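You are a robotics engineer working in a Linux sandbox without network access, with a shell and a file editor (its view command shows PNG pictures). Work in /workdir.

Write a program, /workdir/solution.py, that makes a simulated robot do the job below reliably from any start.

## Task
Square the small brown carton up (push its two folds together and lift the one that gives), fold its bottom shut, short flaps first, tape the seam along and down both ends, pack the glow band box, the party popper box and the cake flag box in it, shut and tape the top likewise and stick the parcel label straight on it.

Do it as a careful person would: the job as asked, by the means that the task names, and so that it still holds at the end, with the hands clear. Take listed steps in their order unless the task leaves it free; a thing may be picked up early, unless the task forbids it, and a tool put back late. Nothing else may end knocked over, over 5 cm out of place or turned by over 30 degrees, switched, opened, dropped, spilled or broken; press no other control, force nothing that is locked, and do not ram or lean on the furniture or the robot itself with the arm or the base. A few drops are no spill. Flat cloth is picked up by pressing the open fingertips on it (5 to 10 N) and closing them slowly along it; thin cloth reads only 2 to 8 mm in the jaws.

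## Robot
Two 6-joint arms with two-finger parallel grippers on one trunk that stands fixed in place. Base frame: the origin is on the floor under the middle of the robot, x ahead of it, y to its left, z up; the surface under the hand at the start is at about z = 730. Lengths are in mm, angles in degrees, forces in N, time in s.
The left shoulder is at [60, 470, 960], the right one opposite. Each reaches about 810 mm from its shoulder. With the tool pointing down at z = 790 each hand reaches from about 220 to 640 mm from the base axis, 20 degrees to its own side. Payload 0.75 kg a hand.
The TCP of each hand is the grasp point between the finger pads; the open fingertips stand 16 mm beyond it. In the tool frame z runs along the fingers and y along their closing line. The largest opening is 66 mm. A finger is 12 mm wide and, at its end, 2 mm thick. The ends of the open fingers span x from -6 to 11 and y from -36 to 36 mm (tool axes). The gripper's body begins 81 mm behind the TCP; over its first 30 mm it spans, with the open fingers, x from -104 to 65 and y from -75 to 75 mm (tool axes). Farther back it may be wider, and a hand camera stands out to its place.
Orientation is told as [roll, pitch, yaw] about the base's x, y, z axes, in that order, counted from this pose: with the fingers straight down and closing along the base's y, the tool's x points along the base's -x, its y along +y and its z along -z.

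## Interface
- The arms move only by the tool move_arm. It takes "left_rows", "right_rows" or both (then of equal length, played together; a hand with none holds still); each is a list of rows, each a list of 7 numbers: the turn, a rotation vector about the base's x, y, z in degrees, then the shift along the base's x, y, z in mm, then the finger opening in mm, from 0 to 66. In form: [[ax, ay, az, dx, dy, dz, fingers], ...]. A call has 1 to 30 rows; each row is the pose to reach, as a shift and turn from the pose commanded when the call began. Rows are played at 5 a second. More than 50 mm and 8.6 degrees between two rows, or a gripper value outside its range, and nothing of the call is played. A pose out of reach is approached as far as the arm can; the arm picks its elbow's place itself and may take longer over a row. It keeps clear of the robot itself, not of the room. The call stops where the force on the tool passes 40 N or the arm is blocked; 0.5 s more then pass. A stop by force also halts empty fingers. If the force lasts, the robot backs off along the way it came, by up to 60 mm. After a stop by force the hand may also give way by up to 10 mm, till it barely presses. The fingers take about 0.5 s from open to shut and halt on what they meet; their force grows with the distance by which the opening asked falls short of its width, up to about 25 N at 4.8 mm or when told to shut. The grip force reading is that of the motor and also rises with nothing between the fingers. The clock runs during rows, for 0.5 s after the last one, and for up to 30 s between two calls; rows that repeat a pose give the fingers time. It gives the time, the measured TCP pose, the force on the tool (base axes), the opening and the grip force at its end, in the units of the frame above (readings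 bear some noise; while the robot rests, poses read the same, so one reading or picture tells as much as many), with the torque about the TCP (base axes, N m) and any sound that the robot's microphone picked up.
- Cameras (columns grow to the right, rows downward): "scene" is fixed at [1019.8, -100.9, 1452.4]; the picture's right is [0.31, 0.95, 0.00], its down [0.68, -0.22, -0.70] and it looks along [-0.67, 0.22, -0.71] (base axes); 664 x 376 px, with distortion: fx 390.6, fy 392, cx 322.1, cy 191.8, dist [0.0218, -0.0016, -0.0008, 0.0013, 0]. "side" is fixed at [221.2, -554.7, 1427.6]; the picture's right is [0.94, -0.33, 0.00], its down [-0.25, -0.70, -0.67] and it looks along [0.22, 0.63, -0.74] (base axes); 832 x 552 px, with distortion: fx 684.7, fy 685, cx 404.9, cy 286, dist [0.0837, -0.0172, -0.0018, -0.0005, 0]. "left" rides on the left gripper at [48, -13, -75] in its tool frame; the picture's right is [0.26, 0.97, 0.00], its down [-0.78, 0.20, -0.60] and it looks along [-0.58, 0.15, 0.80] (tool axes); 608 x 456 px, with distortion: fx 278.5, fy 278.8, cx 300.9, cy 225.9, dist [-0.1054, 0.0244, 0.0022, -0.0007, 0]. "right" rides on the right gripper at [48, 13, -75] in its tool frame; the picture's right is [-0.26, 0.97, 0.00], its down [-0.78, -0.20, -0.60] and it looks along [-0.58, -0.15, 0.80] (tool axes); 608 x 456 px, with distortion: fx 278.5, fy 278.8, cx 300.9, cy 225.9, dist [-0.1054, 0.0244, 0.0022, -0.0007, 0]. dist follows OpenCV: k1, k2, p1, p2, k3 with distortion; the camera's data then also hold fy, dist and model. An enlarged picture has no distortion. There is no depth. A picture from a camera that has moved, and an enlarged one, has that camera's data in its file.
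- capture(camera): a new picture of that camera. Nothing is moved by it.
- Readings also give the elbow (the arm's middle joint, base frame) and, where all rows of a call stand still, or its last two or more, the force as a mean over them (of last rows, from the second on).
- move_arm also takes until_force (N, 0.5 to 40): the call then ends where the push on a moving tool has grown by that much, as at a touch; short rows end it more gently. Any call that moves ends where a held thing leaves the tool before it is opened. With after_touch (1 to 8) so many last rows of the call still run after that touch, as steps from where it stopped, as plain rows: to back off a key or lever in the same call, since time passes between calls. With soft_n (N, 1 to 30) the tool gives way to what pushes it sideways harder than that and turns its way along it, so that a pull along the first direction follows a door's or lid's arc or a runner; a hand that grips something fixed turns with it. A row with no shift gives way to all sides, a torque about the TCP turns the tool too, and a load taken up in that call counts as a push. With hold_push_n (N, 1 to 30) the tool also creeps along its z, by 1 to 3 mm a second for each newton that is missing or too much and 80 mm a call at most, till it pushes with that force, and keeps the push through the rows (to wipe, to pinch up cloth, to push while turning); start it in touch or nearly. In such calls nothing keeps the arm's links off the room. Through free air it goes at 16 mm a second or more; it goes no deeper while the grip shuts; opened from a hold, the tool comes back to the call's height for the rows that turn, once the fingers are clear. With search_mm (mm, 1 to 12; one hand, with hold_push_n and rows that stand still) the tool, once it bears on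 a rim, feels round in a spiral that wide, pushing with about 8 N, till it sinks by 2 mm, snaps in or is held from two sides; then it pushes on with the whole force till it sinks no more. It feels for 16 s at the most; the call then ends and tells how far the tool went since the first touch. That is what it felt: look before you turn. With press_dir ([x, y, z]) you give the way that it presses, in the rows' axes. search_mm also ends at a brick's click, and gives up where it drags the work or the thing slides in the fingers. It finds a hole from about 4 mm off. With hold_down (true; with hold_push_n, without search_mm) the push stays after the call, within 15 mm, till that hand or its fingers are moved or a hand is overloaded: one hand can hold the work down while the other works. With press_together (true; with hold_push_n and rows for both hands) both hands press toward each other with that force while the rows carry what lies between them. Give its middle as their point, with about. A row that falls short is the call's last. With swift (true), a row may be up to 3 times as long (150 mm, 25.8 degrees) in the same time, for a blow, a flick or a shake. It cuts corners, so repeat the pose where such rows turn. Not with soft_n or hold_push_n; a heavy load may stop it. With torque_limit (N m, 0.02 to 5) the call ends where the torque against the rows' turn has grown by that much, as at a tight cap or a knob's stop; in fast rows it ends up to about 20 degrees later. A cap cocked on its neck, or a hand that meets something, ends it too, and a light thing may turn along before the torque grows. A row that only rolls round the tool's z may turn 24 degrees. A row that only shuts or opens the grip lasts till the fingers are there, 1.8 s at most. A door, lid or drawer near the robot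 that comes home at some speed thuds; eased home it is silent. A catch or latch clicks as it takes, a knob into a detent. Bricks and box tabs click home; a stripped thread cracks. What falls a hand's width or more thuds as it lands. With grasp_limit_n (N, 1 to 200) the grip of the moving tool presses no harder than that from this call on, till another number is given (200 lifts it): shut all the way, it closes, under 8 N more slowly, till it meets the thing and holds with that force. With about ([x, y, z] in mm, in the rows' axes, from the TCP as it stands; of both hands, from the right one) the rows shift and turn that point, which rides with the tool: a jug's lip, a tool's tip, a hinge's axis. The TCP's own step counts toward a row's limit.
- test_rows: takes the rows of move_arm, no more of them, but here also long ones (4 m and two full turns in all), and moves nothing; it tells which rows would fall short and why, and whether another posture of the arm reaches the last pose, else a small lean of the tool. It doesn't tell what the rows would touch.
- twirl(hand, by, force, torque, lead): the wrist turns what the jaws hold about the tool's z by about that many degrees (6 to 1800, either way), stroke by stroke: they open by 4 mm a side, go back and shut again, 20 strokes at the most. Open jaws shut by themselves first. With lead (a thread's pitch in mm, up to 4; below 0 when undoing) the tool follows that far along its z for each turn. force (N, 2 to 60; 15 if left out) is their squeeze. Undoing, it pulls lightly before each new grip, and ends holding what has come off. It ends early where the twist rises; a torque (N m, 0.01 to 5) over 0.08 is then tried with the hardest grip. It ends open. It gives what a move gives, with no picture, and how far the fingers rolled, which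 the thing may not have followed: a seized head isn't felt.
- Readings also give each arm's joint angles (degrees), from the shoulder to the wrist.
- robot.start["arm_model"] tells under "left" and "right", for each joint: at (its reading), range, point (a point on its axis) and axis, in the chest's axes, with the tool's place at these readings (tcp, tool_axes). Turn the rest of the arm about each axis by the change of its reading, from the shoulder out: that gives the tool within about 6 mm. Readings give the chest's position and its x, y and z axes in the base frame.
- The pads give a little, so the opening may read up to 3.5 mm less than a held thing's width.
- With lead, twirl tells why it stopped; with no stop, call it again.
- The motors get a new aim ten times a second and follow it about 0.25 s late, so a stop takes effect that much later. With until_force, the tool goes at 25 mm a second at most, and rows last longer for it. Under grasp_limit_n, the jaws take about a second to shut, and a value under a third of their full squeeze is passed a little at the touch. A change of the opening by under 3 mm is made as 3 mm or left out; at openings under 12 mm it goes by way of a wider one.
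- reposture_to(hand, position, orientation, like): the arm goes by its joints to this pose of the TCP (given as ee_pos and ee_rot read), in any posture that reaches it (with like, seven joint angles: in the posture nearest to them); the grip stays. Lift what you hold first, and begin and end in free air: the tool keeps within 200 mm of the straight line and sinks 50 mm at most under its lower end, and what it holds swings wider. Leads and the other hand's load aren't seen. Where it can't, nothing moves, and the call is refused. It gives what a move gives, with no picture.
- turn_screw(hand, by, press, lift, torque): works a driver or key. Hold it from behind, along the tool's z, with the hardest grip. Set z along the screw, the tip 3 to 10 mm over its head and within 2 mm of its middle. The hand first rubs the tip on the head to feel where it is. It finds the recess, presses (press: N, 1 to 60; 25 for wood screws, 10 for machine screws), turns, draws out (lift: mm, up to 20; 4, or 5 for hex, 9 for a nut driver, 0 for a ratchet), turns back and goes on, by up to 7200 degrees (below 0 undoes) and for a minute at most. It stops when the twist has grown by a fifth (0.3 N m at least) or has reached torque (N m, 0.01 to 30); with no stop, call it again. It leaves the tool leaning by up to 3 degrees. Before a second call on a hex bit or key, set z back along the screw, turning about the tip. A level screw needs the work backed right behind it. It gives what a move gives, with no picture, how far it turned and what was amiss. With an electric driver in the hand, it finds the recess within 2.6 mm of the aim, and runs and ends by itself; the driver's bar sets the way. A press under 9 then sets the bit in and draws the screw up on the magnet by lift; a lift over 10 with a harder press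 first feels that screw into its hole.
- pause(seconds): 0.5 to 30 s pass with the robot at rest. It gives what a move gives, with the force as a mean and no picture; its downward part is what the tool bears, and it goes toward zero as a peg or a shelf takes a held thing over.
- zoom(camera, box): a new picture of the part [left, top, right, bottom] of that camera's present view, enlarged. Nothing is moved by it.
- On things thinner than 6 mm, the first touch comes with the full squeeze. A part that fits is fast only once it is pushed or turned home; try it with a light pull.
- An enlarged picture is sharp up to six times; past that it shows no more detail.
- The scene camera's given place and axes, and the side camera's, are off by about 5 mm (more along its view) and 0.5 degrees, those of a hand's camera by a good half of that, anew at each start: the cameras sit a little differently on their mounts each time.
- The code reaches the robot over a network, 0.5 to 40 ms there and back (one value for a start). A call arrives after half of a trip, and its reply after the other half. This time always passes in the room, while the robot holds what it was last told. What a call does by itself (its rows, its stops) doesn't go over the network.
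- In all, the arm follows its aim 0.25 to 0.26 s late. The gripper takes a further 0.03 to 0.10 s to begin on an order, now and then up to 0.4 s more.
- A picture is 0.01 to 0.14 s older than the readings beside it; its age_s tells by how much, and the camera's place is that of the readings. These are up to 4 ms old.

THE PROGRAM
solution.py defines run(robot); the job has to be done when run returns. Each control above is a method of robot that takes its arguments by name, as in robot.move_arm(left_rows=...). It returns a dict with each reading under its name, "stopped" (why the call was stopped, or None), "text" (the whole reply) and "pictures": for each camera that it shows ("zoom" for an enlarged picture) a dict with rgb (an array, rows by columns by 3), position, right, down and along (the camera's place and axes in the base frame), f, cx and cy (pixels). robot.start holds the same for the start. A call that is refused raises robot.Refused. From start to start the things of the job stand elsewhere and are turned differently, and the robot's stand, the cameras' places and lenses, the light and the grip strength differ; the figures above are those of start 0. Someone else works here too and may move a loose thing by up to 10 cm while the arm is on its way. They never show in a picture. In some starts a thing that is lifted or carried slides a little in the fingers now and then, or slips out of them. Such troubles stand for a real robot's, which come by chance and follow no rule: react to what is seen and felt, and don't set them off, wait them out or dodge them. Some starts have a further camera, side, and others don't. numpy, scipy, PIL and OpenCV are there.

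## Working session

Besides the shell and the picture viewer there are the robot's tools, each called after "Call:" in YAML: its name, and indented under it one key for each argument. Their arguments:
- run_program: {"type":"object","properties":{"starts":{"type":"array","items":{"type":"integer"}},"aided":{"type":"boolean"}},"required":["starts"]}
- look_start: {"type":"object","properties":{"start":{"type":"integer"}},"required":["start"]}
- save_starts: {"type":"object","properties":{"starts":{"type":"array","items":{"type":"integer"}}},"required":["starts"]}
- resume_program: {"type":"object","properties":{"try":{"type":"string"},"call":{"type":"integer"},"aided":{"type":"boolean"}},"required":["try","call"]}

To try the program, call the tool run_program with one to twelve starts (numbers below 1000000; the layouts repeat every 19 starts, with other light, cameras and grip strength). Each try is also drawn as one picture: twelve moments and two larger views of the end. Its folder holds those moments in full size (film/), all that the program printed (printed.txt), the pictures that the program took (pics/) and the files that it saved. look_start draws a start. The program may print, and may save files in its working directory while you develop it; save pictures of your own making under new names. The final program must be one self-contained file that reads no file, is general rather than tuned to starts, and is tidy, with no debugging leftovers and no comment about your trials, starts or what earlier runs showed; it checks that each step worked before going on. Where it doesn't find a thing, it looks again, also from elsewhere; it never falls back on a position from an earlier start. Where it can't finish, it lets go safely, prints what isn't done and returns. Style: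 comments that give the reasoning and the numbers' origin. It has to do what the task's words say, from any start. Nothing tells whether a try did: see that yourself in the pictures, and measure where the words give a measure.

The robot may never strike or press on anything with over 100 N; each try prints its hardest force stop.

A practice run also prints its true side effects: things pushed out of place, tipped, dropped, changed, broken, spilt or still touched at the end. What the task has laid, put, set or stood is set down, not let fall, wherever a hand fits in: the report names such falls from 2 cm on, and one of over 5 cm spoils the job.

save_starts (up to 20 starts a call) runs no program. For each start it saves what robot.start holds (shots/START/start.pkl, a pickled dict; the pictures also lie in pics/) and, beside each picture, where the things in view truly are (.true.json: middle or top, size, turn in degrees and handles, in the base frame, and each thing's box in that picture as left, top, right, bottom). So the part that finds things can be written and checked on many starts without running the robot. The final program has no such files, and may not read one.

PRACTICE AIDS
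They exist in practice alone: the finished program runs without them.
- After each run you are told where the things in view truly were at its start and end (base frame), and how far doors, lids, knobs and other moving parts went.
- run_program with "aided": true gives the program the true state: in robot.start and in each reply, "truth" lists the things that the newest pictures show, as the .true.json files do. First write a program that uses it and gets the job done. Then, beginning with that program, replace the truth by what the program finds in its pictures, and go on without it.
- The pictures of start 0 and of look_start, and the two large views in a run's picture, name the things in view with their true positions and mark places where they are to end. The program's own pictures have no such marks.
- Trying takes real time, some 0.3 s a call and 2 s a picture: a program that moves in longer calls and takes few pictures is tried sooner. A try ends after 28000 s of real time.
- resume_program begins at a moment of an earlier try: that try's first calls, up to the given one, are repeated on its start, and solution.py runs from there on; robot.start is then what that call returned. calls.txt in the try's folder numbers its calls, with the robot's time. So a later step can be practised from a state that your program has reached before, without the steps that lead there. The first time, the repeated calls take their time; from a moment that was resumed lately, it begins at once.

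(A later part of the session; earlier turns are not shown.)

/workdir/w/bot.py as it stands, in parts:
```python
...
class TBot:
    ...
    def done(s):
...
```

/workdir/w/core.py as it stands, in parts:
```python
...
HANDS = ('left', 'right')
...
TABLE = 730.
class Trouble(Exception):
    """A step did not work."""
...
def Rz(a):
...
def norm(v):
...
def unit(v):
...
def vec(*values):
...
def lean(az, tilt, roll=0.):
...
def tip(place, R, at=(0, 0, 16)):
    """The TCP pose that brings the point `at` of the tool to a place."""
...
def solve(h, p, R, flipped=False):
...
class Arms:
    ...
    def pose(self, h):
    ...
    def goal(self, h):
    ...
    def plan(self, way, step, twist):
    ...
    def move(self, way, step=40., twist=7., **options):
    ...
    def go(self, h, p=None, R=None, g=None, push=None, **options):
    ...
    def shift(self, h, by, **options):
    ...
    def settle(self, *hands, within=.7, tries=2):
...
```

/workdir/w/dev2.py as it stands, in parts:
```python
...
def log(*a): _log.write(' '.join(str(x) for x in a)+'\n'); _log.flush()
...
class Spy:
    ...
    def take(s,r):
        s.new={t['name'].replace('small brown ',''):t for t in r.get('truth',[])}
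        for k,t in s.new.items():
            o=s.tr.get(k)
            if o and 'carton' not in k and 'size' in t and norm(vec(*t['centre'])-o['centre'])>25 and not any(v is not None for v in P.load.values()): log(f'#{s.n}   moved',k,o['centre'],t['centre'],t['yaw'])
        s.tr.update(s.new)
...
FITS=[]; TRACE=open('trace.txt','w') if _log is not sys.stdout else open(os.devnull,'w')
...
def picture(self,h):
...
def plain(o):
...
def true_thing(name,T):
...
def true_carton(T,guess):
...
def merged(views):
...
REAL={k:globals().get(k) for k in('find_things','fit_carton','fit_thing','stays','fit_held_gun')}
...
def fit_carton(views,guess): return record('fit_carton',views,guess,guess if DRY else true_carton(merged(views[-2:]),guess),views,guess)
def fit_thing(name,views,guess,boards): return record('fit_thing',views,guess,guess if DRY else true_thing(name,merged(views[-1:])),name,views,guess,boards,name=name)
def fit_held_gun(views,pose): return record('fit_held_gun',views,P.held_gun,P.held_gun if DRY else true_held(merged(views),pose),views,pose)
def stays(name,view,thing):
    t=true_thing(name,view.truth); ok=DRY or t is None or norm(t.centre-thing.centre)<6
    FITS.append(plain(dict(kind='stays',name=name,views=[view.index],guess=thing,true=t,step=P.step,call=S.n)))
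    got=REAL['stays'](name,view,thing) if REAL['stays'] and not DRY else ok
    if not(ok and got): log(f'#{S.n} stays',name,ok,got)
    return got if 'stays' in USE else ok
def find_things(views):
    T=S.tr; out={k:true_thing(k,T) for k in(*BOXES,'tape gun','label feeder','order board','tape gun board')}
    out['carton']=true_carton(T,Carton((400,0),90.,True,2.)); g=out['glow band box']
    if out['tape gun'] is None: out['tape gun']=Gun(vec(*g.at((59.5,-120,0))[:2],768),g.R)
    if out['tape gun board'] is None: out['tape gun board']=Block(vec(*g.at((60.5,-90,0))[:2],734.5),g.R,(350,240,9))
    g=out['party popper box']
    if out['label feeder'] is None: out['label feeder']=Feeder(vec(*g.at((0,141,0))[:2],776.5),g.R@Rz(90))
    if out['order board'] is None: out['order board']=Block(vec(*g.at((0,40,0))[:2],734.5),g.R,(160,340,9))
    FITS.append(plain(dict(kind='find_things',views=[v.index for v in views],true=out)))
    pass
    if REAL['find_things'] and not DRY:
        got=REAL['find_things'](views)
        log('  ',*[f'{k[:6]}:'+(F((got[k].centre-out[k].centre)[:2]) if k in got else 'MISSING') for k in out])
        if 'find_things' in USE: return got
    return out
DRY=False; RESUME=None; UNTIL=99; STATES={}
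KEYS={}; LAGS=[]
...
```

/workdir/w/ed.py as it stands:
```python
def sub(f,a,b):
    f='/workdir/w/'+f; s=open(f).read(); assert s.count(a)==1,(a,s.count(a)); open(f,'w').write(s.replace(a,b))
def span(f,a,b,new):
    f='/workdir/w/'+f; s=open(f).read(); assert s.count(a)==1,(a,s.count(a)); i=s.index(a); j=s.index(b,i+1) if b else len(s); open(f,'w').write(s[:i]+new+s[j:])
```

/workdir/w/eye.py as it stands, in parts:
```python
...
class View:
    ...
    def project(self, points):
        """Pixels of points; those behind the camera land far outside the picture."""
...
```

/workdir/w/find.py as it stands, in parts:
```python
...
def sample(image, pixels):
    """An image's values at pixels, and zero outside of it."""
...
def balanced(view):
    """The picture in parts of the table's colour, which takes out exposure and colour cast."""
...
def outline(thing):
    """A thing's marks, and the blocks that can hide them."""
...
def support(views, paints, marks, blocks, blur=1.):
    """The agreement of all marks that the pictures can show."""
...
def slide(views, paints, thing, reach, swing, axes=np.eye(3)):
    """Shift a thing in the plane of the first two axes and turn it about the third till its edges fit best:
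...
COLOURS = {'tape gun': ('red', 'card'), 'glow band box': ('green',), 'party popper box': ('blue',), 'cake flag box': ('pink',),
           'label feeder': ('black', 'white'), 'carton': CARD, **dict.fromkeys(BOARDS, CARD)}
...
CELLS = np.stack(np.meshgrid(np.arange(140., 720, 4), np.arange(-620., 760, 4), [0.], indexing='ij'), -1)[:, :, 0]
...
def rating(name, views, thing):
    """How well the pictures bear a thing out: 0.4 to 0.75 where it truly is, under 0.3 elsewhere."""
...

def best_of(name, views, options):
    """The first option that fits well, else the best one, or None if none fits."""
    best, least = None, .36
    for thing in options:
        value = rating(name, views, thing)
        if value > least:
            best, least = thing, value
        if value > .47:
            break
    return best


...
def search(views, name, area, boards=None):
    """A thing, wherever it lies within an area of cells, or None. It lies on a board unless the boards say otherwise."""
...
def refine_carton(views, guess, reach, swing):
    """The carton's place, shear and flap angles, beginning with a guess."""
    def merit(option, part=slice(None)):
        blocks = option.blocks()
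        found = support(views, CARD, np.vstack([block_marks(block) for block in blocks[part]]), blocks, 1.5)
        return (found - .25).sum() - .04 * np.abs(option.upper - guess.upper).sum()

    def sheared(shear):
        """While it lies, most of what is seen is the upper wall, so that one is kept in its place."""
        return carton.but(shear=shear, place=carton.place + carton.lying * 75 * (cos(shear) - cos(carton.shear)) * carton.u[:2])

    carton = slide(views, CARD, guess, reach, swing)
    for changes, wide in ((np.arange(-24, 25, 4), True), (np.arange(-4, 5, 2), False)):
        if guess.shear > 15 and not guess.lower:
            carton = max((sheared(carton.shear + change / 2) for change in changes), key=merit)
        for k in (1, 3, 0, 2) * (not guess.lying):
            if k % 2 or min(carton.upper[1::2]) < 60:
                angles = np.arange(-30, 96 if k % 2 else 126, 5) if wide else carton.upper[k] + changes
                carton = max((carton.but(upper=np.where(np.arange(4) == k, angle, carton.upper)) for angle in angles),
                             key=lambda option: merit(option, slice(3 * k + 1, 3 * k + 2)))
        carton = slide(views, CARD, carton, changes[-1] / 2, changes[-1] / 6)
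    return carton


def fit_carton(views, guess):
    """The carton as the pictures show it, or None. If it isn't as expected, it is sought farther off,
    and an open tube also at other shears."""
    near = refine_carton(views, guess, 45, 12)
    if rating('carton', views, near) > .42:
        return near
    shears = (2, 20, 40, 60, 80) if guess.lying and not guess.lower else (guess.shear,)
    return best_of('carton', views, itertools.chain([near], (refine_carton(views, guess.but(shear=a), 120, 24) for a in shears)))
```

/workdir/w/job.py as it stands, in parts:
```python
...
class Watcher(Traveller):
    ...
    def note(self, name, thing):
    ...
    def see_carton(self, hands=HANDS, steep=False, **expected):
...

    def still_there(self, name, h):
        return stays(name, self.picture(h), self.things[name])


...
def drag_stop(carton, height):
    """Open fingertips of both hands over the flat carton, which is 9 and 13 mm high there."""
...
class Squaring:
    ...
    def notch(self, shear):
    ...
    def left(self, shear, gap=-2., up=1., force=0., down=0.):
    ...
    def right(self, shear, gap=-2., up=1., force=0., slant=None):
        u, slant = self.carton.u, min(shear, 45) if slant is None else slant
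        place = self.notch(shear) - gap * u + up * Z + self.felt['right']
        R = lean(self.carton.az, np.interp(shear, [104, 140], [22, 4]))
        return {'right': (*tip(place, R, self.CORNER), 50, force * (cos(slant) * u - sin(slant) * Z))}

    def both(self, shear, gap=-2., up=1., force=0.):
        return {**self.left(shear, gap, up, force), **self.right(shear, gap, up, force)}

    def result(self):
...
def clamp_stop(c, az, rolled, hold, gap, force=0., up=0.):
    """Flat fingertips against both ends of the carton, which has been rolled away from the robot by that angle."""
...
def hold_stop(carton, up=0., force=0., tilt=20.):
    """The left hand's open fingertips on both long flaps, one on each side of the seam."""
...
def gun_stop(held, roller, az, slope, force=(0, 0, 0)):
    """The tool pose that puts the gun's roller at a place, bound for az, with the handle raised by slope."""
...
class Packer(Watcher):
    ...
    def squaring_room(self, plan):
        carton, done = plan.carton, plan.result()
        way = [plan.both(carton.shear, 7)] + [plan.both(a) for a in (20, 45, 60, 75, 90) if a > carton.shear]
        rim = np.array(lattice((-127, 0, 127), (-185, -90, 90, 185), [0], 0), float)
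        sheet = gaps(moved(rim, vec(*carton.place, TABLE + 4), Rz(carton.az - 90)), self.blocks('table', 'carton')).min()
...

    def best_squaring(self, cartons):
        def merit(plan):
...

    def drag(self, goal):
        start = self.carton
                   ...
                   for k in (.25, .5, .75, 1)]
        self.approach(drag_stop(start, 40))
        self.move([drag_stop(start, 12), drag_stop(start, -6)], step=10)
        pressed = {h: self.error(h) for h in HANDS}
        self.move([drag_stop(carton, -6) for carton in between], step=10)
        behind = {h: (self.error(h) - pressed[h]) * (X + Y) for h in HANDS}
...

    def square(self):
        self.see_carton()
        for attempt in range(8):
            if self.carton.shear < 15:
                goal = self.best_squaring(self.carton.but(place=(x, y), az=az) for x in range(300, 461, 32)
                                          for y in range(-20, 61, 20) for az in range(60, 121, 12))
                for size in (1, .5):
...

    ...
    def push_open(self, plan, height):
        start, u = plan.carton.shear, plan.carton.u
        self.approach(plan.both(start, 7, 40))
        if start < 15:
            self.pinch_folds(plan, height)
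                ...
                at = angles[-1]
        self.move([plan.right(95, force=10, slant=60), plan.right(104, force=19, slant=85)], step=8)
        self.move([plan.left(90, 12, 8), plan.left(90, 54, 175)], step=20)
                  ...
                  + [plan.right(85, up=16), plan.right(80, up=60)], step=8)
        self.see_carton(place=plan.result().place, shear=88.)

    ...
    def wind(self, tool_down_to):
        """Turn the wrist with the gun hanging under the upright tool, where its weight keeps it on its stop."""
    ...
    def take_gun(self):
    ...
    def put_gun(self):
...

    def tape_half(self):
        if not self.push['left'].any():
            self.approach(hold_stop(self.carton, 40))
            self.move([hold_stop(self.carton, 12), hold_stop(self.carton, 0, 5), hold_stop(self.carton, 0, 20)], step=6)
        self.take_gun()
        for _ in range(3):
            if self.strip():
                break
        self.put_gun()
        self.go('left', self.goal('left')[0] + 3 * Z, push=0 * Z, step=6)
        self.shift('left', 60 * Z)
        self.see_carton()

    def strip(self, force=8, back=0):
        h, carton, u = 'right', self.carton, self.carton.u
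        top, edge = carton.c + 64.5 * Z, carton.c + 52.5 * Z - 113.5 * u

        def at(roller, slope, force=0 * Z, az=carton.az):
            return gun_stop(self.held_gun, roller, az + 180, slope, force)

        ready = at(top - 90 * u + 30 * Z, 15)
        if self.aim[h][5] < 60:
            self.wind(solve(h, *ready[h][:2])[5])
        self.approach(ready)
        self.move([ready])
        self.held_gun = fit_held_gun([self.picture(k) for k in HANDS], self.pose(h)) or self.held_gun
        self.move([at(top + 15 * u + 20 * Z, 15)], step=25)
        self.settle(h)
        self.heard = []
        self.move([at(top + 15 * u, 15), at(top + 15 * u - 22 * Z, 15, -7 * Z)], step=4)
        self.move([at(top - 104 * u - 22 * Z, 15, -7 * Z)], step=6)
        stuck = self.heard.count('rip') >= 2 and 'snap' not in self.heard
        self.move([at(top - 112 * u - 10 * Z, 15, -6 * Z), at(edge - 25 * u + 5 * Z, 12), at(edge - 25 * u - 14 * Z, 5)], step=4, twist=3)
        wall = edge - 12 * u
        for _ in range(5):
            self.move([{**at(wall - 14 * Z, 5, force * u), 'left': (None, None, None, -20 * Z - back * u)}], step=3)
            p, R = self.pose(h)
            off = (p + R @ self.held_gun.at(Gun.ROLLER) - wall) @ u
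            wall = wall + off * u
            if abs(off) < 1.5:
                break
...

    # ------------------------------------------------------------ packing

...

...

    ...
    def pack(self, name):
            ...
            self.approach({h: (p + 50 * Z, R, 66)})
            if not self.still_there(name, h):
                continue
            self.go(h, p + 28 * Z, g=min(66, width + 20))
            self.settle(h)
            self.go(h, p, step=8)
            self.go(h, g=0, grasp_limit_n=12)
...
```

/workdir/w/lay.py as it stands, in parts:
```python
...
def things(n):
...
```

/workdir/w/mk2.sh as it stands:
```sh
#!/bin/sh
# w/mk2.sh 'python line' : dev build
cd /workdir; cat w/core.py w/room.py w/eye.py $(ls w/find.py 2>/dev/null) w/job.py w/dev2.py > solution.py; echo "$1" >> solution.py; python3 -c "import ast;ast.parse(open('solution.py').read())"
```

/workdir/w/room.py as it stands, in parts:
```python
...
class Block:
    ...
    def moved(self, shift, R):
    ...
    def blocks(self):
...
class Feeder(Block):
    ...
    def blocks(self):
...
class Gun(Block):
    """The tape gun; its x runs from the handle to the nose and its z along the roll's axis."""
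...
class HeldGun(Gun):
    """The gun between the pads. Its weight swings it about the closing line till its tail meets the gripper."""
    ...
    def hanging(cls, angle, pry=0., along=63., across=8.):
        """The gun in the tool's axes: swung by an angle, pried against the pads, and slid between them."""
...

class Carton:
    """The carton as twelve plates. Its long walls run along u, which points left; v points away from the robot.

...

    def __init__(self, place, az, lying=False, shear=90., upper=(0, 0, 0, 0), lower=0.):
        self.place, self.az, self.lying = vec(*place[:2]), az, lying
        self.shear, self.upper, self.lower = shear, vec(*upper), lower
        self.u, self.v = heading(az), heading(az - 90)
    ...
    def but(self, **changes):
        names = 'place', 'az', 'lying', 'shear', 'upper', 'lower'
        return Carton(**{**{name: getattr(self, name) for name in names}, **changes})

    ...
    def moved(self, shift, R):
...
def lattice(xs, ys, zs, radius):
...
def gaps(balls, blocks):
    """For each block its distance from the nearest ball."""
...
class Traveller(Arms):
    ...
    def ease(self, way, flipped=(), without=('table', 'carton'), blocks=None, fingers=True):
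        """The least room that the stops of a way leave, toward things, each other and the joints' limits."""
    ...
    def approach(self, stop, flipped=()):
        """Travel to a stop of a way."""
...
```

View /workdir/w/m1.png

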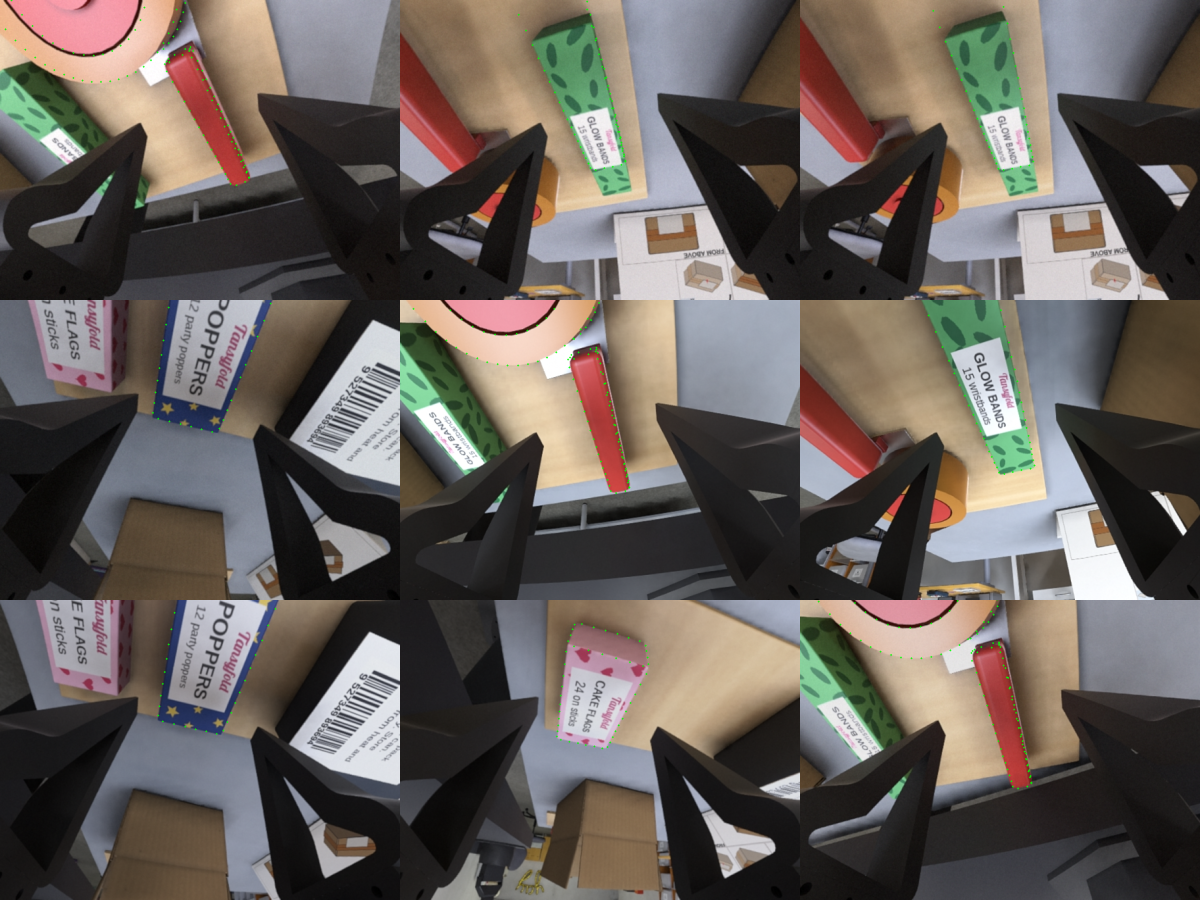

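```bash
cd /workdir/w; python3 - <<'E'
from ed import sub, span
span('find.py','def fit_thing','def fit_held_gun','''def lengthwise(name, views, thing):
    """The thing where it fits best along its own length; its long edges alone would fit anywhere."""
    return max((thing.moved(shift * thing.R[:, 0], np.eye(3)) for shift in range(-108, 109, 4)),
               key=lambda option: (support(views, COLOURS[name], *outline(option), 2.) - .2).sum())


def fit_thing(name, views, guess, boards):
    """A thing at or near its last place, or as far off as someone may have moved it."""
    def refined(thing):
        return thing and slide(views, COLOURS[name], lengthwise(name, views, thing), 6, 3)

    near = refined(slide(views, COLOURS[name], guess, 14, 6))
    if rating(name, views, near) > .6 and norm(near.centre - guess.centre) < 15:
        return near
    far = refined(search(views, name, np.linalg.norm((CELLS - guess.centre)[..., :2], axis=2) < 170 + guess.half[0], boards))
    return best_of(name, views, [max(filter(None, (far, near)), key=lambda thing: rating(name, views, thing))], .5)


def stays(name, views, thing):
    """Whether a last look from close by still finds the thing in its place."""
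    seen = slide(views, COLOURS[name], thing, 9, 3)
    seen = seen if name == 'carton' else lengthwise(name, views, seen)
    return norm(seen.centre - thing.centre) < 7 and rating(name, views, seen) > .35


def tape_along(views, carton):
    """Whether there is tape at 15 places along the seam, from the left end wall over the top to the right one.
    Tape has at least 23 % more red to its blue than the card beside it, and bare card at most 8 %."""
    ends = [[(carton.c + s * 113.7 * carton.u + z * Z, s * carton.u) for z in (5, 20, 35)] for s in (1, -1)]
    top = [(carton.c + along * carton.u + 52 * Z, Z) for along in range(100, -101, -25)]
    found = []
    for place, normal in ends[0] + top + ends[1][::-1]:
        contrasts = [0]
        for view in views:
            pixels = view.project(place + vec(-14, -8, 8, 14, -50, -40, 40, 50)[:, None] * carton.v)
            colour, free = np.log(sample(balanced(view), pixels) + .02), sample(view.free, pixels) > 0
            red = colour[:, 0] - colour[:, 2]
            if unit(view.p - place) @ normal > .25 and min(free[:4].sum(), free[4:].sum()) > 1:
                contrasts.append(np.median(red[:4][free[:4]]) - np.median(red[4:][free[4:]]))
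        found.append(max(contrasts) > .14)
    return np.array(found)


''')
sub('find.py','''def best_of(name, views, options):''','''def best_of(name, views, options, least=.36):''')
sub('find.py','''    best, least = None, .36
''','''    best = None
''')
sub('find.py',"for a in shears)))","for a in shears)), .33)")
sub('find.py',"(not guess.lying):","(not guess.lying and not guess.taped):")
sub('room.py',"upper=(0, 0, 0, 0), lower=0.):","upper=(0, 0, 0, 0), lower=0., taped=False):")
sub('room.py',"self.shear, self.upper, self.lower = shear, vec(*upper), lower","self.shear, self.upper, self.lower, self.taped = shear, vec(*upper), lower, taped")
sub('room.py',"'upper', 'lower'\n","'upper', 'lower', 'taped'\n")
sub('room.py',"class Carton:\n","class Carton:\n")
sub('job.py','''    def still_there(self, name, h):
        return stays(name, self.picture(h), self.things[name])''','''    def still_there(self, name, *hands):
        return stays(name, [self.picture(h) for h in hands], self.things[name])''')
sub('job.py','''    def both(self, shear, gap''','''    def top(self, shear, force=0., up=0.):
        """The left fingertips flat on the upper wall."""
        place = self.notch(shear) + 180 * self.carton.u + (5 + up + self.felt['left'][2]) * Z
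        return {'left': (*tip(place, lean(self.carton.az + 180, 10), (2, 0, 16)), 50, -force * Z)}

    def both(self, shear, gap''')
sub('job.py',"R = lean(self.carton.az, np.interp(shear, [104, 140], [22, 4]))\n        return {'right': (*tip(place, R, self.CORNER)","return {'right': (*tip(place, lean(self.carton.az, 22), self.CORNER)")
span('job.py',"        rim = np.array(lattice((-127","    def best_squaring","""        way += [plan.left(90, 12, 8), plan.left(90, 20, 40), plan.top(135)]
        rim = moved(np.array(lattice((-127, 0, 127), (-185, -90, 90, 185), [0], 0), float), vec(*carton.place, TABLE + 4), Rz(carton.az - 90))
        rim = np.vstack([rim, rim + vec(0, 0, 60, 0)])
        sheet = gaps(rim, self.blocks('table', 'carton')).min() if carton.shear < 15 else 99
        return min(self.ease(way), sheet, self.ease([clamp_stop(done.c, done.az, 0, (-12, 35), 15)], HANDS) + 4)

""")
sub('job.py',"for x in range(300, 461, 32)","for x in range(324, 461, 32)")
sub('job.py',"""        self.approach(drag_stop(start, 40))
""","""        self.approach(drag_stop(start, 40))
        if not self.still_there('carton', *HANDS):
            return self.see_carton()
""")
sub('job.py',"""        self.approach(plan.both(start, 7, 40))
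        if start < 15:""","""        if self.squaring_room(plan) < -3:
            raise Trouble('there is no room to square the carton')
        self.approach(plan.both(start, 7, 40))
        if not self.still_there('carton', *HANDS):
            return self.see_carton()
        if start < 15:""")
sub('job.py',"""                self.see_carton()
                return
""","""                return self.see_carton()
""")
span('job.py',"        self.move([plan.right(95, force=10","        self.see_carton(place=plan.result()","""        self.move([plan.right(95, 0, force=10, slant=60), plan.right(104, 2, force=19, slant=88)], step=8)
        self.move([plan.left(90, 12, 8), plan.left(90, 54, 175), plan.top(104, up=20)], step=20)
        self.move([plan.top(104, 8), {**plan.top(112, 14), **plan.right(112, 2, force=6, slant=90)},
                   {**plan.top(116, 14), **plan.right(112, 10, 20)}], step=5)
        self.move([{**plan.top(125, 12), **plan.right(100, 30, 50)}] + [plan.top(135, 10)] * 8, step=6)
        self.move([plan.top(a, force) for a, force in ((130, 7), (120, 6), (110, 5), (100, 3), (92, 1))] + [plan.top(88, up=60)], step=8)
""")
span('job.py',"    def tape_half(self):","    # ------------------------------------------------------------ packing",'''    def tape_half(self):
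        for _ in range(4):
            carton = self.carton
            if not self.push['left'].any():
                self.approach(hold_stop(carton, 65))
                self.move([hold_stop(carton, 12), hold_stop(carton, 0, 5), hold_stop(carton, 0, 20)], step=6)
                self.note('carton', carton.but(upper=(90, 90, 90, 90)))
            self.take_gun()
            for _ in range(3):
                if not self.aim_gun() or self.strip():
                    break
            self.put_gun()
            self.go('left', self.goal('left')[0] + 3 * Z, push=0 * Z, step=6)
            self.shift('left', 70 * Z)
            tape = tape_along(self.see_carton(), self.carton)
            if tape[8:12].all():
                self.note('carton', self.carton.but(upper=(90, 90, 90, 90), taped=True))
                if tape[7:14].all():
                    return
        raise Trouble('the tape does not stick')

    def gun_at(self, along, up, slope, force=0 * Z, az=None):
        """The roller's axis so far along the seam and over the carton's upper face, bound for the right end."""
        carton = self.carton
        return gun_stop(self.held_gun, carton.c + along * carton.u + (52.5 + up) * Z, (az or carton.az) + 180, slope, force)

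    def aim_gun(self):
        h, ready = 'right', self.gun_at(-90, 50, 15)
        if self.aim[h][5] < 60:
            self.wind(solve(h, *ready[h][:2])[5])
        self.approach(ready)
        self.move([ready])
        seen = fit_held_gun([self.picture(k) for k in HANDS], self.pose(h))
        if seen and seen.hang > 42:
            self.held_gun = seen.moved(0 * Z, np.eye(3)).unpried()
        return seen and seen.hang > 42

    def strip(self):
        h, at, u = 'right', self.gun_at, self.carton.u
        self.move([at(15, 40, 15)], step=25)
        self.settle(h)
        self.heard = []
        self.move([at(15, 12, 15), at(15, -10, 15, -7 * Z)], step=4)
        self.move([at(-104, -10, 15, -7 * Z)], step=6)
        on_top, self.heard = self.heard.count('rip') > 2 and 'snap' not in self.heard, []
        self.move([at(-112, 2, 15, -6 * Z), at(-138.5, 5, 12), at(-138.5, -14, 5)], step=4, twist=3)
        wall = -125.5
        for _ in range(4):
            self.move([{**at(wall, -14, 5, 9 * u), 'left': (None, None, None, -20 * Z - 4 * u)}], step=3)
            p, R = self.pose(h)
            off = (p + R @ self.held_gun.at(Gun.ROLLER) - self.carton.c) @ u - wall
            wall += min(off, 4)
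            if abs(off) < 1.5:
                break
        self.move([at(wall, -56, 5, 9 * u)], step=4)
        on_wall = self.heard.count('rip') > 1
        self.move([{**at(wall - 20, -56, 5), 'left': (None, None, None, -20 * Z)}, at(wall - 110, -20, 10, az=min(self.carton.az, 84))], step=8)
        self.shift(h, 40 * u + 90 * Z)
        return on_top and on_wall

''')
sub('job.py',"self.held_gun = seen.moved(0 * Z, np.eye(3)).unpried()","self.held_gun = HeldGun.hanging(seen.hang, 0, *(seen.centre @ seen.R)[::2])")
sub('job.py',"""            if not self.still_there(name, h):
                continue
            self.go(h, p + 28 * Z, g=min(66, width + 20))
            self.settle(h)
""","""            self.go(h, p + 30 * Z, g=min(66, width + 20))
            self.settle(h)
            if not self.still_there(name, h):
                self.shift(h, 40 * Z)
                continue
""")
span('dev2.py','def stays(','def find_things','''def stays(name,views,thing):
    T=merged(views); t=true_carton(T,thing) if name=='carton' else true_thing(name,T)
    FITS.append(plain(dict(kind='stays',name=name,views=[v.index for v in views],guess=thing,true=t,step=P.step,call=S.n)))
    if DRY: return True
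    got=REAL['stays'](name,views,thing); off=norm(t.centre-thing.centre) if t else 0
    if not got or off>12 or name=='carton': log(f'#{S.n} stays',name,got,f'true off {off:.0f}',f'r{rating(name,views,slide(views,COLOURS[name],thing,9,3)):.2f}')
    return got
_tape=tape_along
def tape_along(views,carton):
    if DRY: return np.ones(15,bool)
    t=_tape(views,carton); log('   tape',''.join('.#'[int(x)] for x in t)); return t
''')
sub('dev2.py',"if o and 'carton' not in k and","if o and 'carton' not in k and P.__dict__.get('step',0)<13 and")
E
cat dry.sh; cat dry2.py | head -60; ./mk2.sh pass; timeout 900 ./dry.sh 0 5 8 16 2>&1 | cut -c1-260 | tail -30
```

```text
#!/bin/sh
cd /workdir; OMP_NUM_THREADS=1 python3 w/dry2.py "$@" > /tmp/dry.txt 2>&1; grep -E "^[0-9]|FAILED|! square|! label|Error" /tmp/dry.txt | tr '\n' ' ' | sed 's/ \([0-9]*: calls\)/\n\1/g; s/  */ /g; s/array//g' | cut -c1-260; echo
grep -E "^[0-9]|^   ! [0-9]" /tmp/dry.txt | sed "s/'//g" | awk '/^[0-9]/{n=$1; next} {k=$2; $1="";$2=""; if(index(a[k],$0)==0) a[k]=a[k] " " n $0} END{for(k in a) print k, a[k]}' | sed 's/  */ /g' | sort -n | cut -c1-300
"""kinematic dry run: python3 w/dry2.py [-v] starts..."""
import sys,pickle,os,numpy as np,time
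os.chdir('/tmp'); src=open('/workdir/solution.py').read(); sys.path.insert(0,'/workdir/w'); import lay
from scipy.spatial.transform import Rotation as Ro
def dry(n,verbose):
    G={}; exec(compile(src,'solution.py','exec'),G); G['DRY']=True; G['DRY_OTHERS']=[G['Block']((335 if n in(5,6,9,16,7,10) else 410,640,760),np.eye(3),(220,220,60)),G['Block']((670,0,760),np.eye(3),(100,400,60))]; G['RESUME']=None; G['UNTIL']=99; out=[]; HANDS=G['HANDS']
    G['log']=lambda *a:(print(*a) if verbose else out.append(' '.join(map(str,a))) if a[0] in('FAILED','!') else None)
    G['Rig'].fit=lambda s,v:dict(left=999,right=999); G['Arms'].gauge=lambda s:None; G['View'].hide=lambda s,b:None
    class R:
        class Refused(Exception): pass
        def __init__(s):
            s.start=pickle.load(open(f'/workdir/shots/{n}/start.pkl','rb')); s.start['truth']=[dict(t) for t in lay.things(n).values()]
            s.q={h:np.delete(np.array(s.start[h+'_joint angles'],float),2) for h in HANDS}; s.rows=0; s.w=dict(left=66,right=66)
        def rep(s):
            r=dict(s.start,stopped=None,text='heard: rip, rip',truth=[])
            for h,q in s.q.items():
                p,T=G['forward'](h,q); r.update({h+'_ee_pos':p,h+'_ee_rot':Ro.from_matrix(T@G['DOWN']).as_euler('xyz',degrees=True),h+'_joint angles':np.insert(q,2,0),h+'_width':s.w[h]})
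            return r
        def move_arm(s,**k): s.rows+=len(k.get('left_rows') or k['right_rows'])+2.5; return s.rep()
        def reposture_to(s,hand,like,**k): s.q[hand]=np.delete(like,2); return s.rep()
        def capture(s,camera):
            pic=dict(s.start['pictures'][camera]); q0=np.delete(np.array(s.start[camera+'_joint angles'],float),2); p0,R0=G['forward'](camera,q0); p,R=G['forward'](camera,s.q[camera])
            pic['position']=p+R@R0.T@(pic['position']-p0)
            for a in('right','down','along'): pic[a]=R@R0.T@pic[a]
            return dict(pictures={camera:pic},truth=[])
    r=R(); A=G['Arms']; play=A.play; seen={}
    def p2(self,rows,**k):
        f=sys._getframe(1)
        while f.f_code.co_name in('play','move','go','shift','travel','approach','watch','settle'): f=f.f_back
        tag=f'{self.step}:{f.f_code.co_name}:{f.f_lineno}'; worst={}
        for x in rows:
            Bs={h:G['arm_balls'](h,x[h][0] if h in x else self.aim[h],x[h][1] if h in x else self.grip[h],self.load[h]) for h in HANDS}
            D={'hands':G['apart'](Bs['left'],Bs['right'])}
            for h in x:
                q=x[h][0]; D[h[0]+' q4']=abs(q[4])-4; D[h[0]+' joints']=G['margin'](q)*2; D[h[0]+' reach']=590-G['norm'](G['links'](h,q)[1]-G['shoulder'](h))
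                for name,bl in self.room.items():
                    own=name in('table','carton') or self.step>0 and f.f_code.co_name in('pack','take_gun','put_gun','label','drag') and (name in self.steps()[self.step][0] or 'gun' in name and 'gun' in f.f_code.co_name or name=='label feeder' and f.f_code.co_name=='label' or 'board' in name and f.f_code.co_name=='pack')
                    if bl and not own: D[h[0]+' '+name]=G['gaps'](Bs[h],bl).min()
            for a,d in D.items(): worst[a]=min(worst.get(a,1e9),d)
        bad={a:round(d) for a,d in worst.items() if d<8}
        if bad: G['log']('!',tag,bad)
        for h in rows[0]:
            r.q[h]=rows[-1][h][0]-self.offset[h]; g=rows[-1][h][1]; st=self.steps()[self.step][0]
            r.w[h]=max(g,22 if 'tap' in st and h=='right' else next((v[1] for a,v in G['BOXES'].items() if a in st),0))
        return play(self,rows,**k)
    A.play=p2; t=time.time(); lp=G['Packer'].label_plan
    def lp2(self,l): x=lp(self,l); G['log']('!','label',x[0],x[1],G['tell'](x[2])[:18],self.laying(x[2],x[0])); return x
    G['Packer'].label_plan=lp2; po=G['Packer'].push_open
    def po2(self,plan,h): G['log']('!','square',G['tell'](plan.carton)[:22],plan.slide,round(self.squaring_room(plan))); return po(self,plan,h)
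    G['Packer'].push_open=po2
    G['run'](r); return f'{n}: calls {G["S"].n} pics {G["S"].shots} robot {r.rows/5:.0f}s cpu {time.time()-t:.0f}s\n   '+'\n   '.join(out)
if __name__=='__main__':
    v='-v' in sys.argv; ns=[int(a) for a in sys.argv[1:] if a!='-v'] or range(19)
    from multiprocessing import Pool
    for s in Pool(2).starmap(dry,[(n,v) for n in ns]): print(s)
0: calls 517 pics 114 robot 1009s cpu 8s ! square [372,40] az 84.0 sh 2 120 20 ! label (0, 90) ['left'] [350,0] az 84.0 sh (15, ['left'], ([390.76638874, 53.02925182, 834.5 ]), np.float64(264.0))
5: calls 528 pics 116 robot 1034s cpu 9s ! square [460,25] az 93.0 sh 2 100 9 ! label (45, 90) [] [380,10] az 70.0 s (15, ['left'], ([366.60590644, 75.5331844 , 834.5 ]), 250)
8: calls 511 pics 114 robot 954s cpu 8s ! square [388,30] az 108.0 sh 2 100 5 ! label (0, 90) ['left'] [350,0] az 84.0 sh (15, ['left'], ([390.76638874, 53.02925182, 834.5 ]), np.float64(264.0))
16: calls 527 pics 116 robot 1026s cpu 10s ! square [444,5] az 84.0 sh 2 [ 100 12 ! label (60, 90) [] [410,10] az 70.0 s (15, ['left'], ([396.60590644, 75.5331844 , 834.5 ]), 250) 

0:calibrate:1177 5: {r reach: -6}
1:pinch_folds:1444 5: {r tape gun: 7, r tape gun board: 7} 8: {l party popper box: 6, r tape gun: 4, r tape gun board: 6}
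1:pinch_folds:1448 8: {l party popper box: 6, r tape gun: 3, r tape gun board: 8} 8: {l party popper box: 6, r tape gun: 4}
1:pinch_folds:1450 8: {l party popper box: 6}
1:pinch_folds:1455 8: {l party popper box: 5}
1:push_open:1475 5: {l order board: 3} 8: {l party popper box: 5} 8: {l order board: 5} 16: {l order board: 4}
1:push_open:1478 5: {l party popper box: 0, l order board: 6} 8: {l order board: 6} 16: {l party popper box: 2, l order board: 6}
1:push_open:1482 16: {l reach: 4}
2:roll:1497 8: {r tape gun: 1}
2:roll:1499 8: {r tape gun: 1}
7:strip:1745 0: {r joints: 7}
8:roll:1501 8: {l label feeder: 4}
8:turn_over:1525 0: {l reach: 1}
11:pack:1784 0: {l label feeder: 7}
11:pack:1810 0: {l reach: 6}
11:pack:1816 0: {l reach: 6}
16:shove:1548 0: {l q4: 7} 0: {r q4: 6}
18:dab:1887 0: {hands: 0} 5: {hands: 8} 5: {hands: -7} 16: {hands: 7} 16: {hands: -8}
18:label:1898 0: {hands: 5} 5: {hands: 0} 16: {hands: -1}
18:label:1902 16: {r reach: 2}
```

```bash
cd /workdir; grep '== 1' runs/080_start19/log.txt; w/mk2.sh 'UNTIL=6'
```

```text
== 1 squaring the carton at call 45, 121s
```

Call:
resume_program:
  try: "080_start19"
  call: 45
  aided: true

```text
start 19: the program ran to its end; ended at 78 s after 0 calls; force stops 0; side effects: none; picture: runs/082_start19/film.png
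truly, at the start (base frame, mm): small brown carton middle [415.0, 80.0, 732.0], turned -111.0 degrees; glow band box middle [407.0, -246.0, 757.0], turned -5.0 degrees; small brown carton inside top [373.0, 96.0, 808.0], turned -111.0 degrees; party popper box middle [438.0, 362.0, 760.0], turned -93.0 degrees; cake flag box middle [353.0, 366.0, 755.0], turned -93.0 degrees; parcel label middle [553.0, 355.0, 814.0], turned -93.0 degrees; small brown carton back bottom flap middle [278.0, -28.0, 741.0], turned to 0.0 degrees (shut 90.0, open 0.0); small brown carton right bottom flap middle [269.0, -62.0, 734.0], turned to -0.0 degrees (shut 90.0, open 0.0); small brown carton back wall middle [361.0, -60.0, 741.0], turned to 178.0 degrees (shut 90.0, open 0.0); small brown carton right wall middle [348.0, -93.0, 734.0], turned to 2.0 degrees (shut 90.0, open 0.0); order board middle [478.0, 360.0, 734.0], turned -93.0 degrees; label feeder middle [579.0, 354.0, 776.0], turned -93.0 degrees; small brown carton front bottom flap middle [332.0, 112.0, 732.0], turned to 0.0 degrees (shut 90.0, open 0.0); small brown carton back top flap middle [444.0, -92.0, 741.0], turned to 0.0 degrees (shut 90.0, open 0.0); small brown carton right top flap middle [427.0, -124.0, 734.0], turned to -0.0 degrees (shut 90.0, open 0.0); small brown carton left bottom flap middle [348.0, 143.0, 738.0], turned to 0.0 degrees (shut 90.0, open 0.0)
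truly, at the end (base frame, mm): small brown carton middle [415.0, 80.0, 732.0], turned -111.0 degrees; glow band box middle [407.0, -246.0, 757.0], turned -5.0 degrees; small brown carton inside top [373.0, 96.0, 808.0], turned -111.0 degrees; party popper box middle [438.0, 362.0, 760.0], turned -93.0 degrees; cake flag box middle [353.0, 366.0, 755.0], turned -93.0 degrees; parcel label middle [553.0, 355.0, 814.0], turned -93.0 degrees; small brown carton right top flap middle [427.0, -124.0, 734.0], turned to -0.0 degrees (shut 90.0, open 0.0); small brown carton left wall middle [428.0, 112.0, 738.0], turned to 2.0 degrees (shut 90.0, open 0.0); small brown carton back top flap middle [444.0, -92.0, 741.0], turned to 0.0 degrees (shut 90.0, open 0.0); small brown carton left bottom flap middle [348.0, 143.0, 738.0], turned to 0.0 degrees (shut 90.0, open 0.0); red tape gun middle [454.0, -370.0, 768.0], turned -5.0 degrees; tape gun board middle [459.0, -341.0, 734.0], turned -95.0 degrees; small brown carton left top flap middle [507.0, 82.0, 738.0], turned to 0.0 degrees (shut 90.0, open 0.0); small brown carton right wall middle [348.0, -93.0, 734.0], turned to 2.0 degrees (shut 90.0, open 0.0); small brown carton front bottom flap middle [332.0, 112.0, 732.0], turned to 0.0 degrees (shut 90.0, open 0.0); label feeder middle [579.0, 354.0, 776.0], turned -93.0 degrees
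truly, parts that move: small brown carton back bottom flap turns from 90 (shut) to 0 (open) degrees: 0 at the start, 0 to 0 on the way, 0 at the end; small brown carton right bottom flap turns from 90 (shut) to 0 (open) degrees: -0 at the start, -0 to -0 on the way, -0 at the end; small brown carton back wall turns from 90 (shut) to 0 (open) degrees: 178 at the start, 178 to 178 on the way, 178 at the end; small brown carton right wall turns from 90 (shut) to 0 (open) degrees: 2 at the start, 2 to 2 on the way, 2 at the end; small brown carton front bottom flap turns from 90 (shut) to 0 (open) degrees: 0 at the start, 0 to 0 on the way, 0 at the end; small brown carton back top flap turns from 90 (shut) to 0 (open) degrees: 0 at the start, 0 to 0 on the way, 0 at the end; small brown carton right top flap turns from 90 (shut) to 0 (open) degrees: -0 at the start, -0 to -0 on the way, -0 at the end; small brown carton left bottom flap turns from 90 (shut) to 0 (open) degrees: 0 at the start, 0 to 0 on the way, 0 at the end
```

```bash
cd /workdir; cat runs/082_start19/log.txt; head -c 600 runs/082_start19/printed.txt
```

```text
resumed /workdir/runs/080_start19/keys.pkl 1 0.0
== 1 squaring the carton at call 45, 0s
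FAILED #45 AttributeError("'Carton' object has no attribute 'taped'") ['square:1424', 'see_carton:1229', 'but:418']
```

```bash
cd /workdir; sed -i 's/^DRY=False; RESUME=None/Carton.taped=False\nDRY=False; RESUME=None/' w/dev2.py; echo "Carton.taped=False" >> w/vz.py; w/mk2.sh "UNTIL=6; RESUME=['080_']"
```

```text
(no output)
```

Call:
resume_program:
  try: "080_start19"
  call: 45
  aided: true

```text
start 19: the program ran to its end; ended at 349 s after 228 calls; force stops 0; side effects: none; picture: runs/083_start19/film.png
truly, at the start (base frame, mm): small brown carton middle [415.0, 80.0, 732.0], turned -111.0 degrees; glow band box middle [407.0, -246.0, 757.0], turned -5.0 degrees; small brown carton inside top [373.0, 96.0, 808.0], turned -111.0 degrees; party popper box middle [438.0, 362.0, 760.0], turned -93.0 degrees; cake flag box middle [353.0, 366.0, 755.0], turned -93.0 degrees; parcel label middle [553.0, 355.0, 814.0], turned -93.0 degrees; small brown carton back bottom flap middle [278.0, -28.0, 741.0], turned to 0.0 degrees (shut 90.0, open 0.0); small brown carton right bottom flap middle [269.0, -62.0, 734.0], turned to -0.0 degrees (shut 90.0, open 0.0); small brown carton back wall middle [361.0, -60.0, 741.0], turned to 178.0 degrees (shut 90.0, open 0.0); small brown carton right wall middle [348.0, -93.0, 734.0], turned to 2.0 degrees (shut 90.0, open 0.0); order board middle [478.0, 360.0, 734.0], turned -93.0 degrees; label feeder middle [579.0, 354.0, 776.0], turned -93.0 degrees; small brown carton front bottom flap middle [332.0, 112.0, 732.0], turned to 0.0 degrees (shut 90.0, open 0.0); small brown carton back top flap middle [444.0, -92.0, 741.0], turned to 0.0 degrees (shut 90.0, open 0.0); small brown carton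 right top flap middle [427.0, -124.0, 734.0], turned to -0.0 degrees (shut 90.0, open 0.0); small brown carton left bottom flap middle [348.0, 143.0, 738.0], turned to 0.0 degrees (shut 90.0, open 0.0)
truly, at the end (base frame, mm): small brown carton middle [415.0, 80.0, 732.0], turned -111.0 degrees; glow band box middle [407.0, -246.0, 757.0], turned -5.0 degrees; small brown carton inside top [373.0, 96.0, 808.0], turned -111.0 degrees; party popper box middle [438.0, 362.0, 760.0], turned -93.0 degrees; cake flag box middle [353.0, 366.0, 755.0], turned -93.0 degrees; parcel label middle [553.0, 355.0, 814.0], turned -93.0 degrees; small brown carton left bottom flap middle [348.0, 143.0, 738.0], turned to 0.0 degrees (shut 90.0, open 0.0); small brown carton back top flap middle [444.0, -92.0, 741.0], turned to 0.0 degrees (shut 90.0, open 0.0); red tape gun middle [454.0, -370.0, 768.0], turned -5.0 degrees; small brown carton front bottom flap middle [332.0, 112.0, 732.0], turned to 0.0 degrees (shut 90.0, open 0.0); tape gun board middle [459.0, -341.0, 734.0], turned -95.0 degrees; small brown carton left wall middle [428.0, 112.0, 738.0], turned to 2.0 degrees (shut 90.0, open 0.0); small brown carton right wall middle [348.0, -93.0, 734.0], turned to 2.0 degrees (shut 90.0, open 0.0); small brown carton back wall middle [361.0, -60.0, 741.0], turned to 178.0 degrees (shut 90.0, open 0.0); order board middle [478.0, 360.0, 734.0], turned -93.0 degrees; small brown carton front top flap middle [498.0, 48.0, 732.0], turned to 0.0 degrees (shut 90.0, open 0.0)
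truly, parts that move: small brown carton back bottom flap turns from 90 (shut) to 0 (open) degrees: 0 at the start, 0 to 0 on the way, 0 at the end; small brown carton right bottom flap turns from 90 (shut) to 0 (open) degrees: -0 at the start, -0 to -0 on the way, -0 at the end; small brown carton back wall turns from 90 (shut) to 0 (open) degrees: 178 at the start, 178 to 178 on the way, 178 at the end; small brown carton right wall turns from 90 (shut) to 0 (open) degrees: 2 at the start, 2 to 2 on the way, 2 at the end; small brown carton front bottom flap turns from 90 (shut) to 0 (open) degrees: 0 at the start, 0 to 0 on the way, 0 at the end; small brown carton back top flap turns from 90 (shut) to 0 (open) degrees: 0 at the start, 0 to 0 on the way, 0 at the end; small brown carton right top flap turns from 90 (shut) to 0 (open) degrees: -0 at the start, -0 to -0 on the way, -0 at the end; small brown carton left bottom flap turns from 90 (shut) to 0 (open) degrees: 0 at the start, 0 to 0 on the way, 0 at the end
```

```bash
cd /workdir; cat runs/083_start19/log.txt; grep push_open runs/083_start19/trace.txt | awk '{$2="";print}' | cut -c1-150 | tail -7
```

```text
resumed /workdir/runs/080_start19/keys.pkl 1 0.0
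== 1 squaring the carton at call 45, 0s
#49 carton v2 [390.1,6.3] az 68.5 sh 2 [0,0,0,0] r0.56 | true [388.1,10] az 69.0 sh 2 [0,0,0,0] 
#52 stays carton False true off 4 r0.17
#56 carton v6 [389.7,6.4] az 68.4 sh 2 [0,0,0,0] r0.57 | true [388.1,10] az 69.0 sh 2 [0,0,0,0] 
#59 stays carton False true off 4 r0.18
#63 carton v10 [389.9,6.4] az 68.6 sh 2 [0,0,0,0] r0.55 | true [388.1,10] az 69.0 sh 2 [0,0,0,0] 
#66 stays carton False true off 4 r0.18
#70 carton v14 [390.1,6.3] az 68.5 sh 2 [0,0,0,0] r0.56 | true [388.1,10] az 69.0 sh 2 [0,0,0,0] 
#73 stays carton False true off 4 r0.22
#77 carton v18 [390.3,6.2] az 68.6 sh 2 [0,0,0,0] r0.56 | true [388.1,10] az 69.0 sh 2 [0,0,0,0] 
#80 stays carton False true off 4 r0.17
#84 carton v22 [389.7,6.3] az 68.5 sh 2 [0,0,0,0] r0.57 | true [388.1,10] az 69.0 sh 2 [0,0,0,0] 
#87 stays carton False true off 4 r0.18
#91 carton v26 [389.8,6.4] az 68.4 sh 2 [0,0,0,0] r0.57 | true [388.1,10] az 69.0 sh 2 [0,0,0,0] 
#94 stays carton False true off 4 r0.18
#98 carton v30 [390.1,6.7] az 68.6 sh 2 [0,0,0,0] r0.55 | true [388.1,10] az 69.0 sh 2 [0,0,0,0] 
#101 stays carton False true off 4 r0.22
#105 carton v34 [390.1,6.2] az 68.5 sh 2 [0,0,0,0] r0.56 | true [388.1,10] az 69.0 sh 2 [0,0,0,0] 
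#108 stays carton False true off 4 r0.18
#112 carton v38 [390.2,6.3] az 68.6 sh 2 [0,0,0,0] r0.56 | true [388.1,10] az 69.0 sh 2 [0,0,0,0] 
#115 stays carton False true off 4 r0.17
#119 carton v42 [390.1,6.5] az 68.7 sh 2 [0,0,0,0] r0.55 | true [388.1,10] az 69.0 sh 2 [0,0,0,0] 
#122 stays carton False true off 4 r0.18
#126 carton v46 [390,6.9] az 68.6 sh 2 [0,0,0,0] r0.56 | true [388.1,10] az 69.0 sh 2 [0,0,0,0] 
#129 stays carton False true off 4 r0.22
#133 carton v50 [390,6.5] az 68.5 sh 2 [0,0,0,0] r0.57 | true [388.1,10] az 69.0 sh 2 [0,0,0,0] 
#136 stays carton False true off 4 r0.17
#140 carton v54 [390,6.5] az 68.6 sh 2 [0,0,0,0] r0.56 | true [388.1,10] az 69.0 sh 2 [0,0,0,0] 
#143 stays carton False true off 4 r0.17
#147 carton v58 [390.1,6.7] az 68.6 sh 2 [0,0,0,0] r0.55 | true [388.1,10] az 69.0 sh 2 [0,0,0,0] 
#150 stays carton False true off 4 r0.17
#154 carton v62 [390.3,6.4] az 68.5 sh 2 [0,0,0,0] r0.56 | true [388.1,10] az 69.0 sh 2 [0,0,0,0] 
#157 stays carton False true off 4 r0.22
#161 carton v66 [390.1,6.1] az 68.6 sh 2 [0,0,0,0] r0.55 | true [388.1,10] az 69.0 sh 2 [0,0,0,0] 
#164 stays carton False true off 4 r0.18
#168 carton v70 [390.2,6.6] az 68.5 sh 2 [0,0,0,0] r0.56 | true [388.1,10] az 69.0 sh 2 [0,0,0,0] 
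#171 stays carton False true off 4 r0.18
#175 carton v74 [389.9,6.6] az 68.5 sh 2 [0,0,0,0] r0.57 | true [388.1,10] az 69.0 sh 2 [0,0,0,0] 
#178 stays carton False true off 4 r0.17
#182 carton v78 [389.9,6.3] az 68.5 sh 2 [0,0,0,0] r0.57 | true [388.1,10] az 69.0 sh 2 [0,0,0,0] 
#185 stays carton False true off 4 r0.22
#189 carton v82 [389.9,6.5] az 68.5 sh 2 [0,0,0,0] r0.56 | true [388.1,10] az 69.0 sh 2 [0,0,0,0] 
#192 stays carton False true off 4 r0.17
#196 carton v86 [390.2,6.5] az 68.6 sh 2 [0,0,0,0] r0.56 | true [388.1,10] az 69.0 sh 2 [0,0,0,0] 
#199 stays carton False true off 4 r0.17
#203 carton v90 [389.7,6] az 68.5 sh 2 [0,0,0,0] r0.56 | true [388.1,10] az 69.0 sh 2 [0,0,0,0] 
#206 stays carton False true off 4 r0.17
#210 carton v94 [389.9,6.3] az 68.5 sh 2 [0,0,0,0] r0.56 | true [388.1,10] az 69.0 sh 2 [0,0,0,0] 
#213 stays carton False true off 4 r0.22
#217 carton v98 [390,6.1] az 68.5 sh 2 [0,0,0,0] r0.56 | true [388.1,10] az 69.0 sh 2 [0,0,0,0] 
#220 stays carton False true off 4 r0.18
#224 carton v102 [390.3,6.3] az 68.5 sh 2 [0,0,0,0] r0.56 | true [388.1,10] az 69.0 sh 2 [0,0,0,0] 
#227 stays carton False true off 4 r0.17
#231 carton v106 [390,6.5] az 68.5 sh 2 [0,0,0,0] r0.55 | true [388.1,10] az 69.0 sh 2 [0,0,0,0] 
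#234 stays carton False true off 4 r0.17
#238 carton v110 [390,6.3] az 68.4 sh 2 [0,0,0,0] r0.56 | true [388.1,10] az 69.0 sh 2 [0,0,0,0] 
#241 stays carton False true off 4 r0.22
#245 carton v114 [390.1,6.5] az 68.5 sh 2 [0,0,0,0] r0.56 | true [388.1,10] az 69.0 sh 2 [0,0,0,0] 
#248 stays carton False true off 4 r0.17
#252 carton v118 [390.3,6.2] az 68.5 sh 2 [0,0,0,0] r0.56 | true [388.1,10] az 69.0 sh 2 [0,0,0,0] 
#255 stays carton False true off 4 r0.17
#259 carton v122 [389.8,6.5] az 68.5 sh 2 [0,0,0,0] r0.56 | true [388.1,10] az 69.0 sh 2 [0,0,0,0] 
#262 stays carton False true off 4 r0.20
#266 carton v126 [390.3,6] az 68.6 sh 2 [0,0,0,0] r0.55 | true [388.1,10] az 69.0 sh 2 [0,0,0,0] 
#269 stays carton False true off 5 r0.22
#273 carton v130 [390.2,6.5] az 68.5 sh 2 [0,0,0,0] r0.55 | true [388.1,10] az 69.0 sh 2 [0,0,0,0] 
FAILED #273 Trouble('the carton does not stay open') ['square:1440']
```

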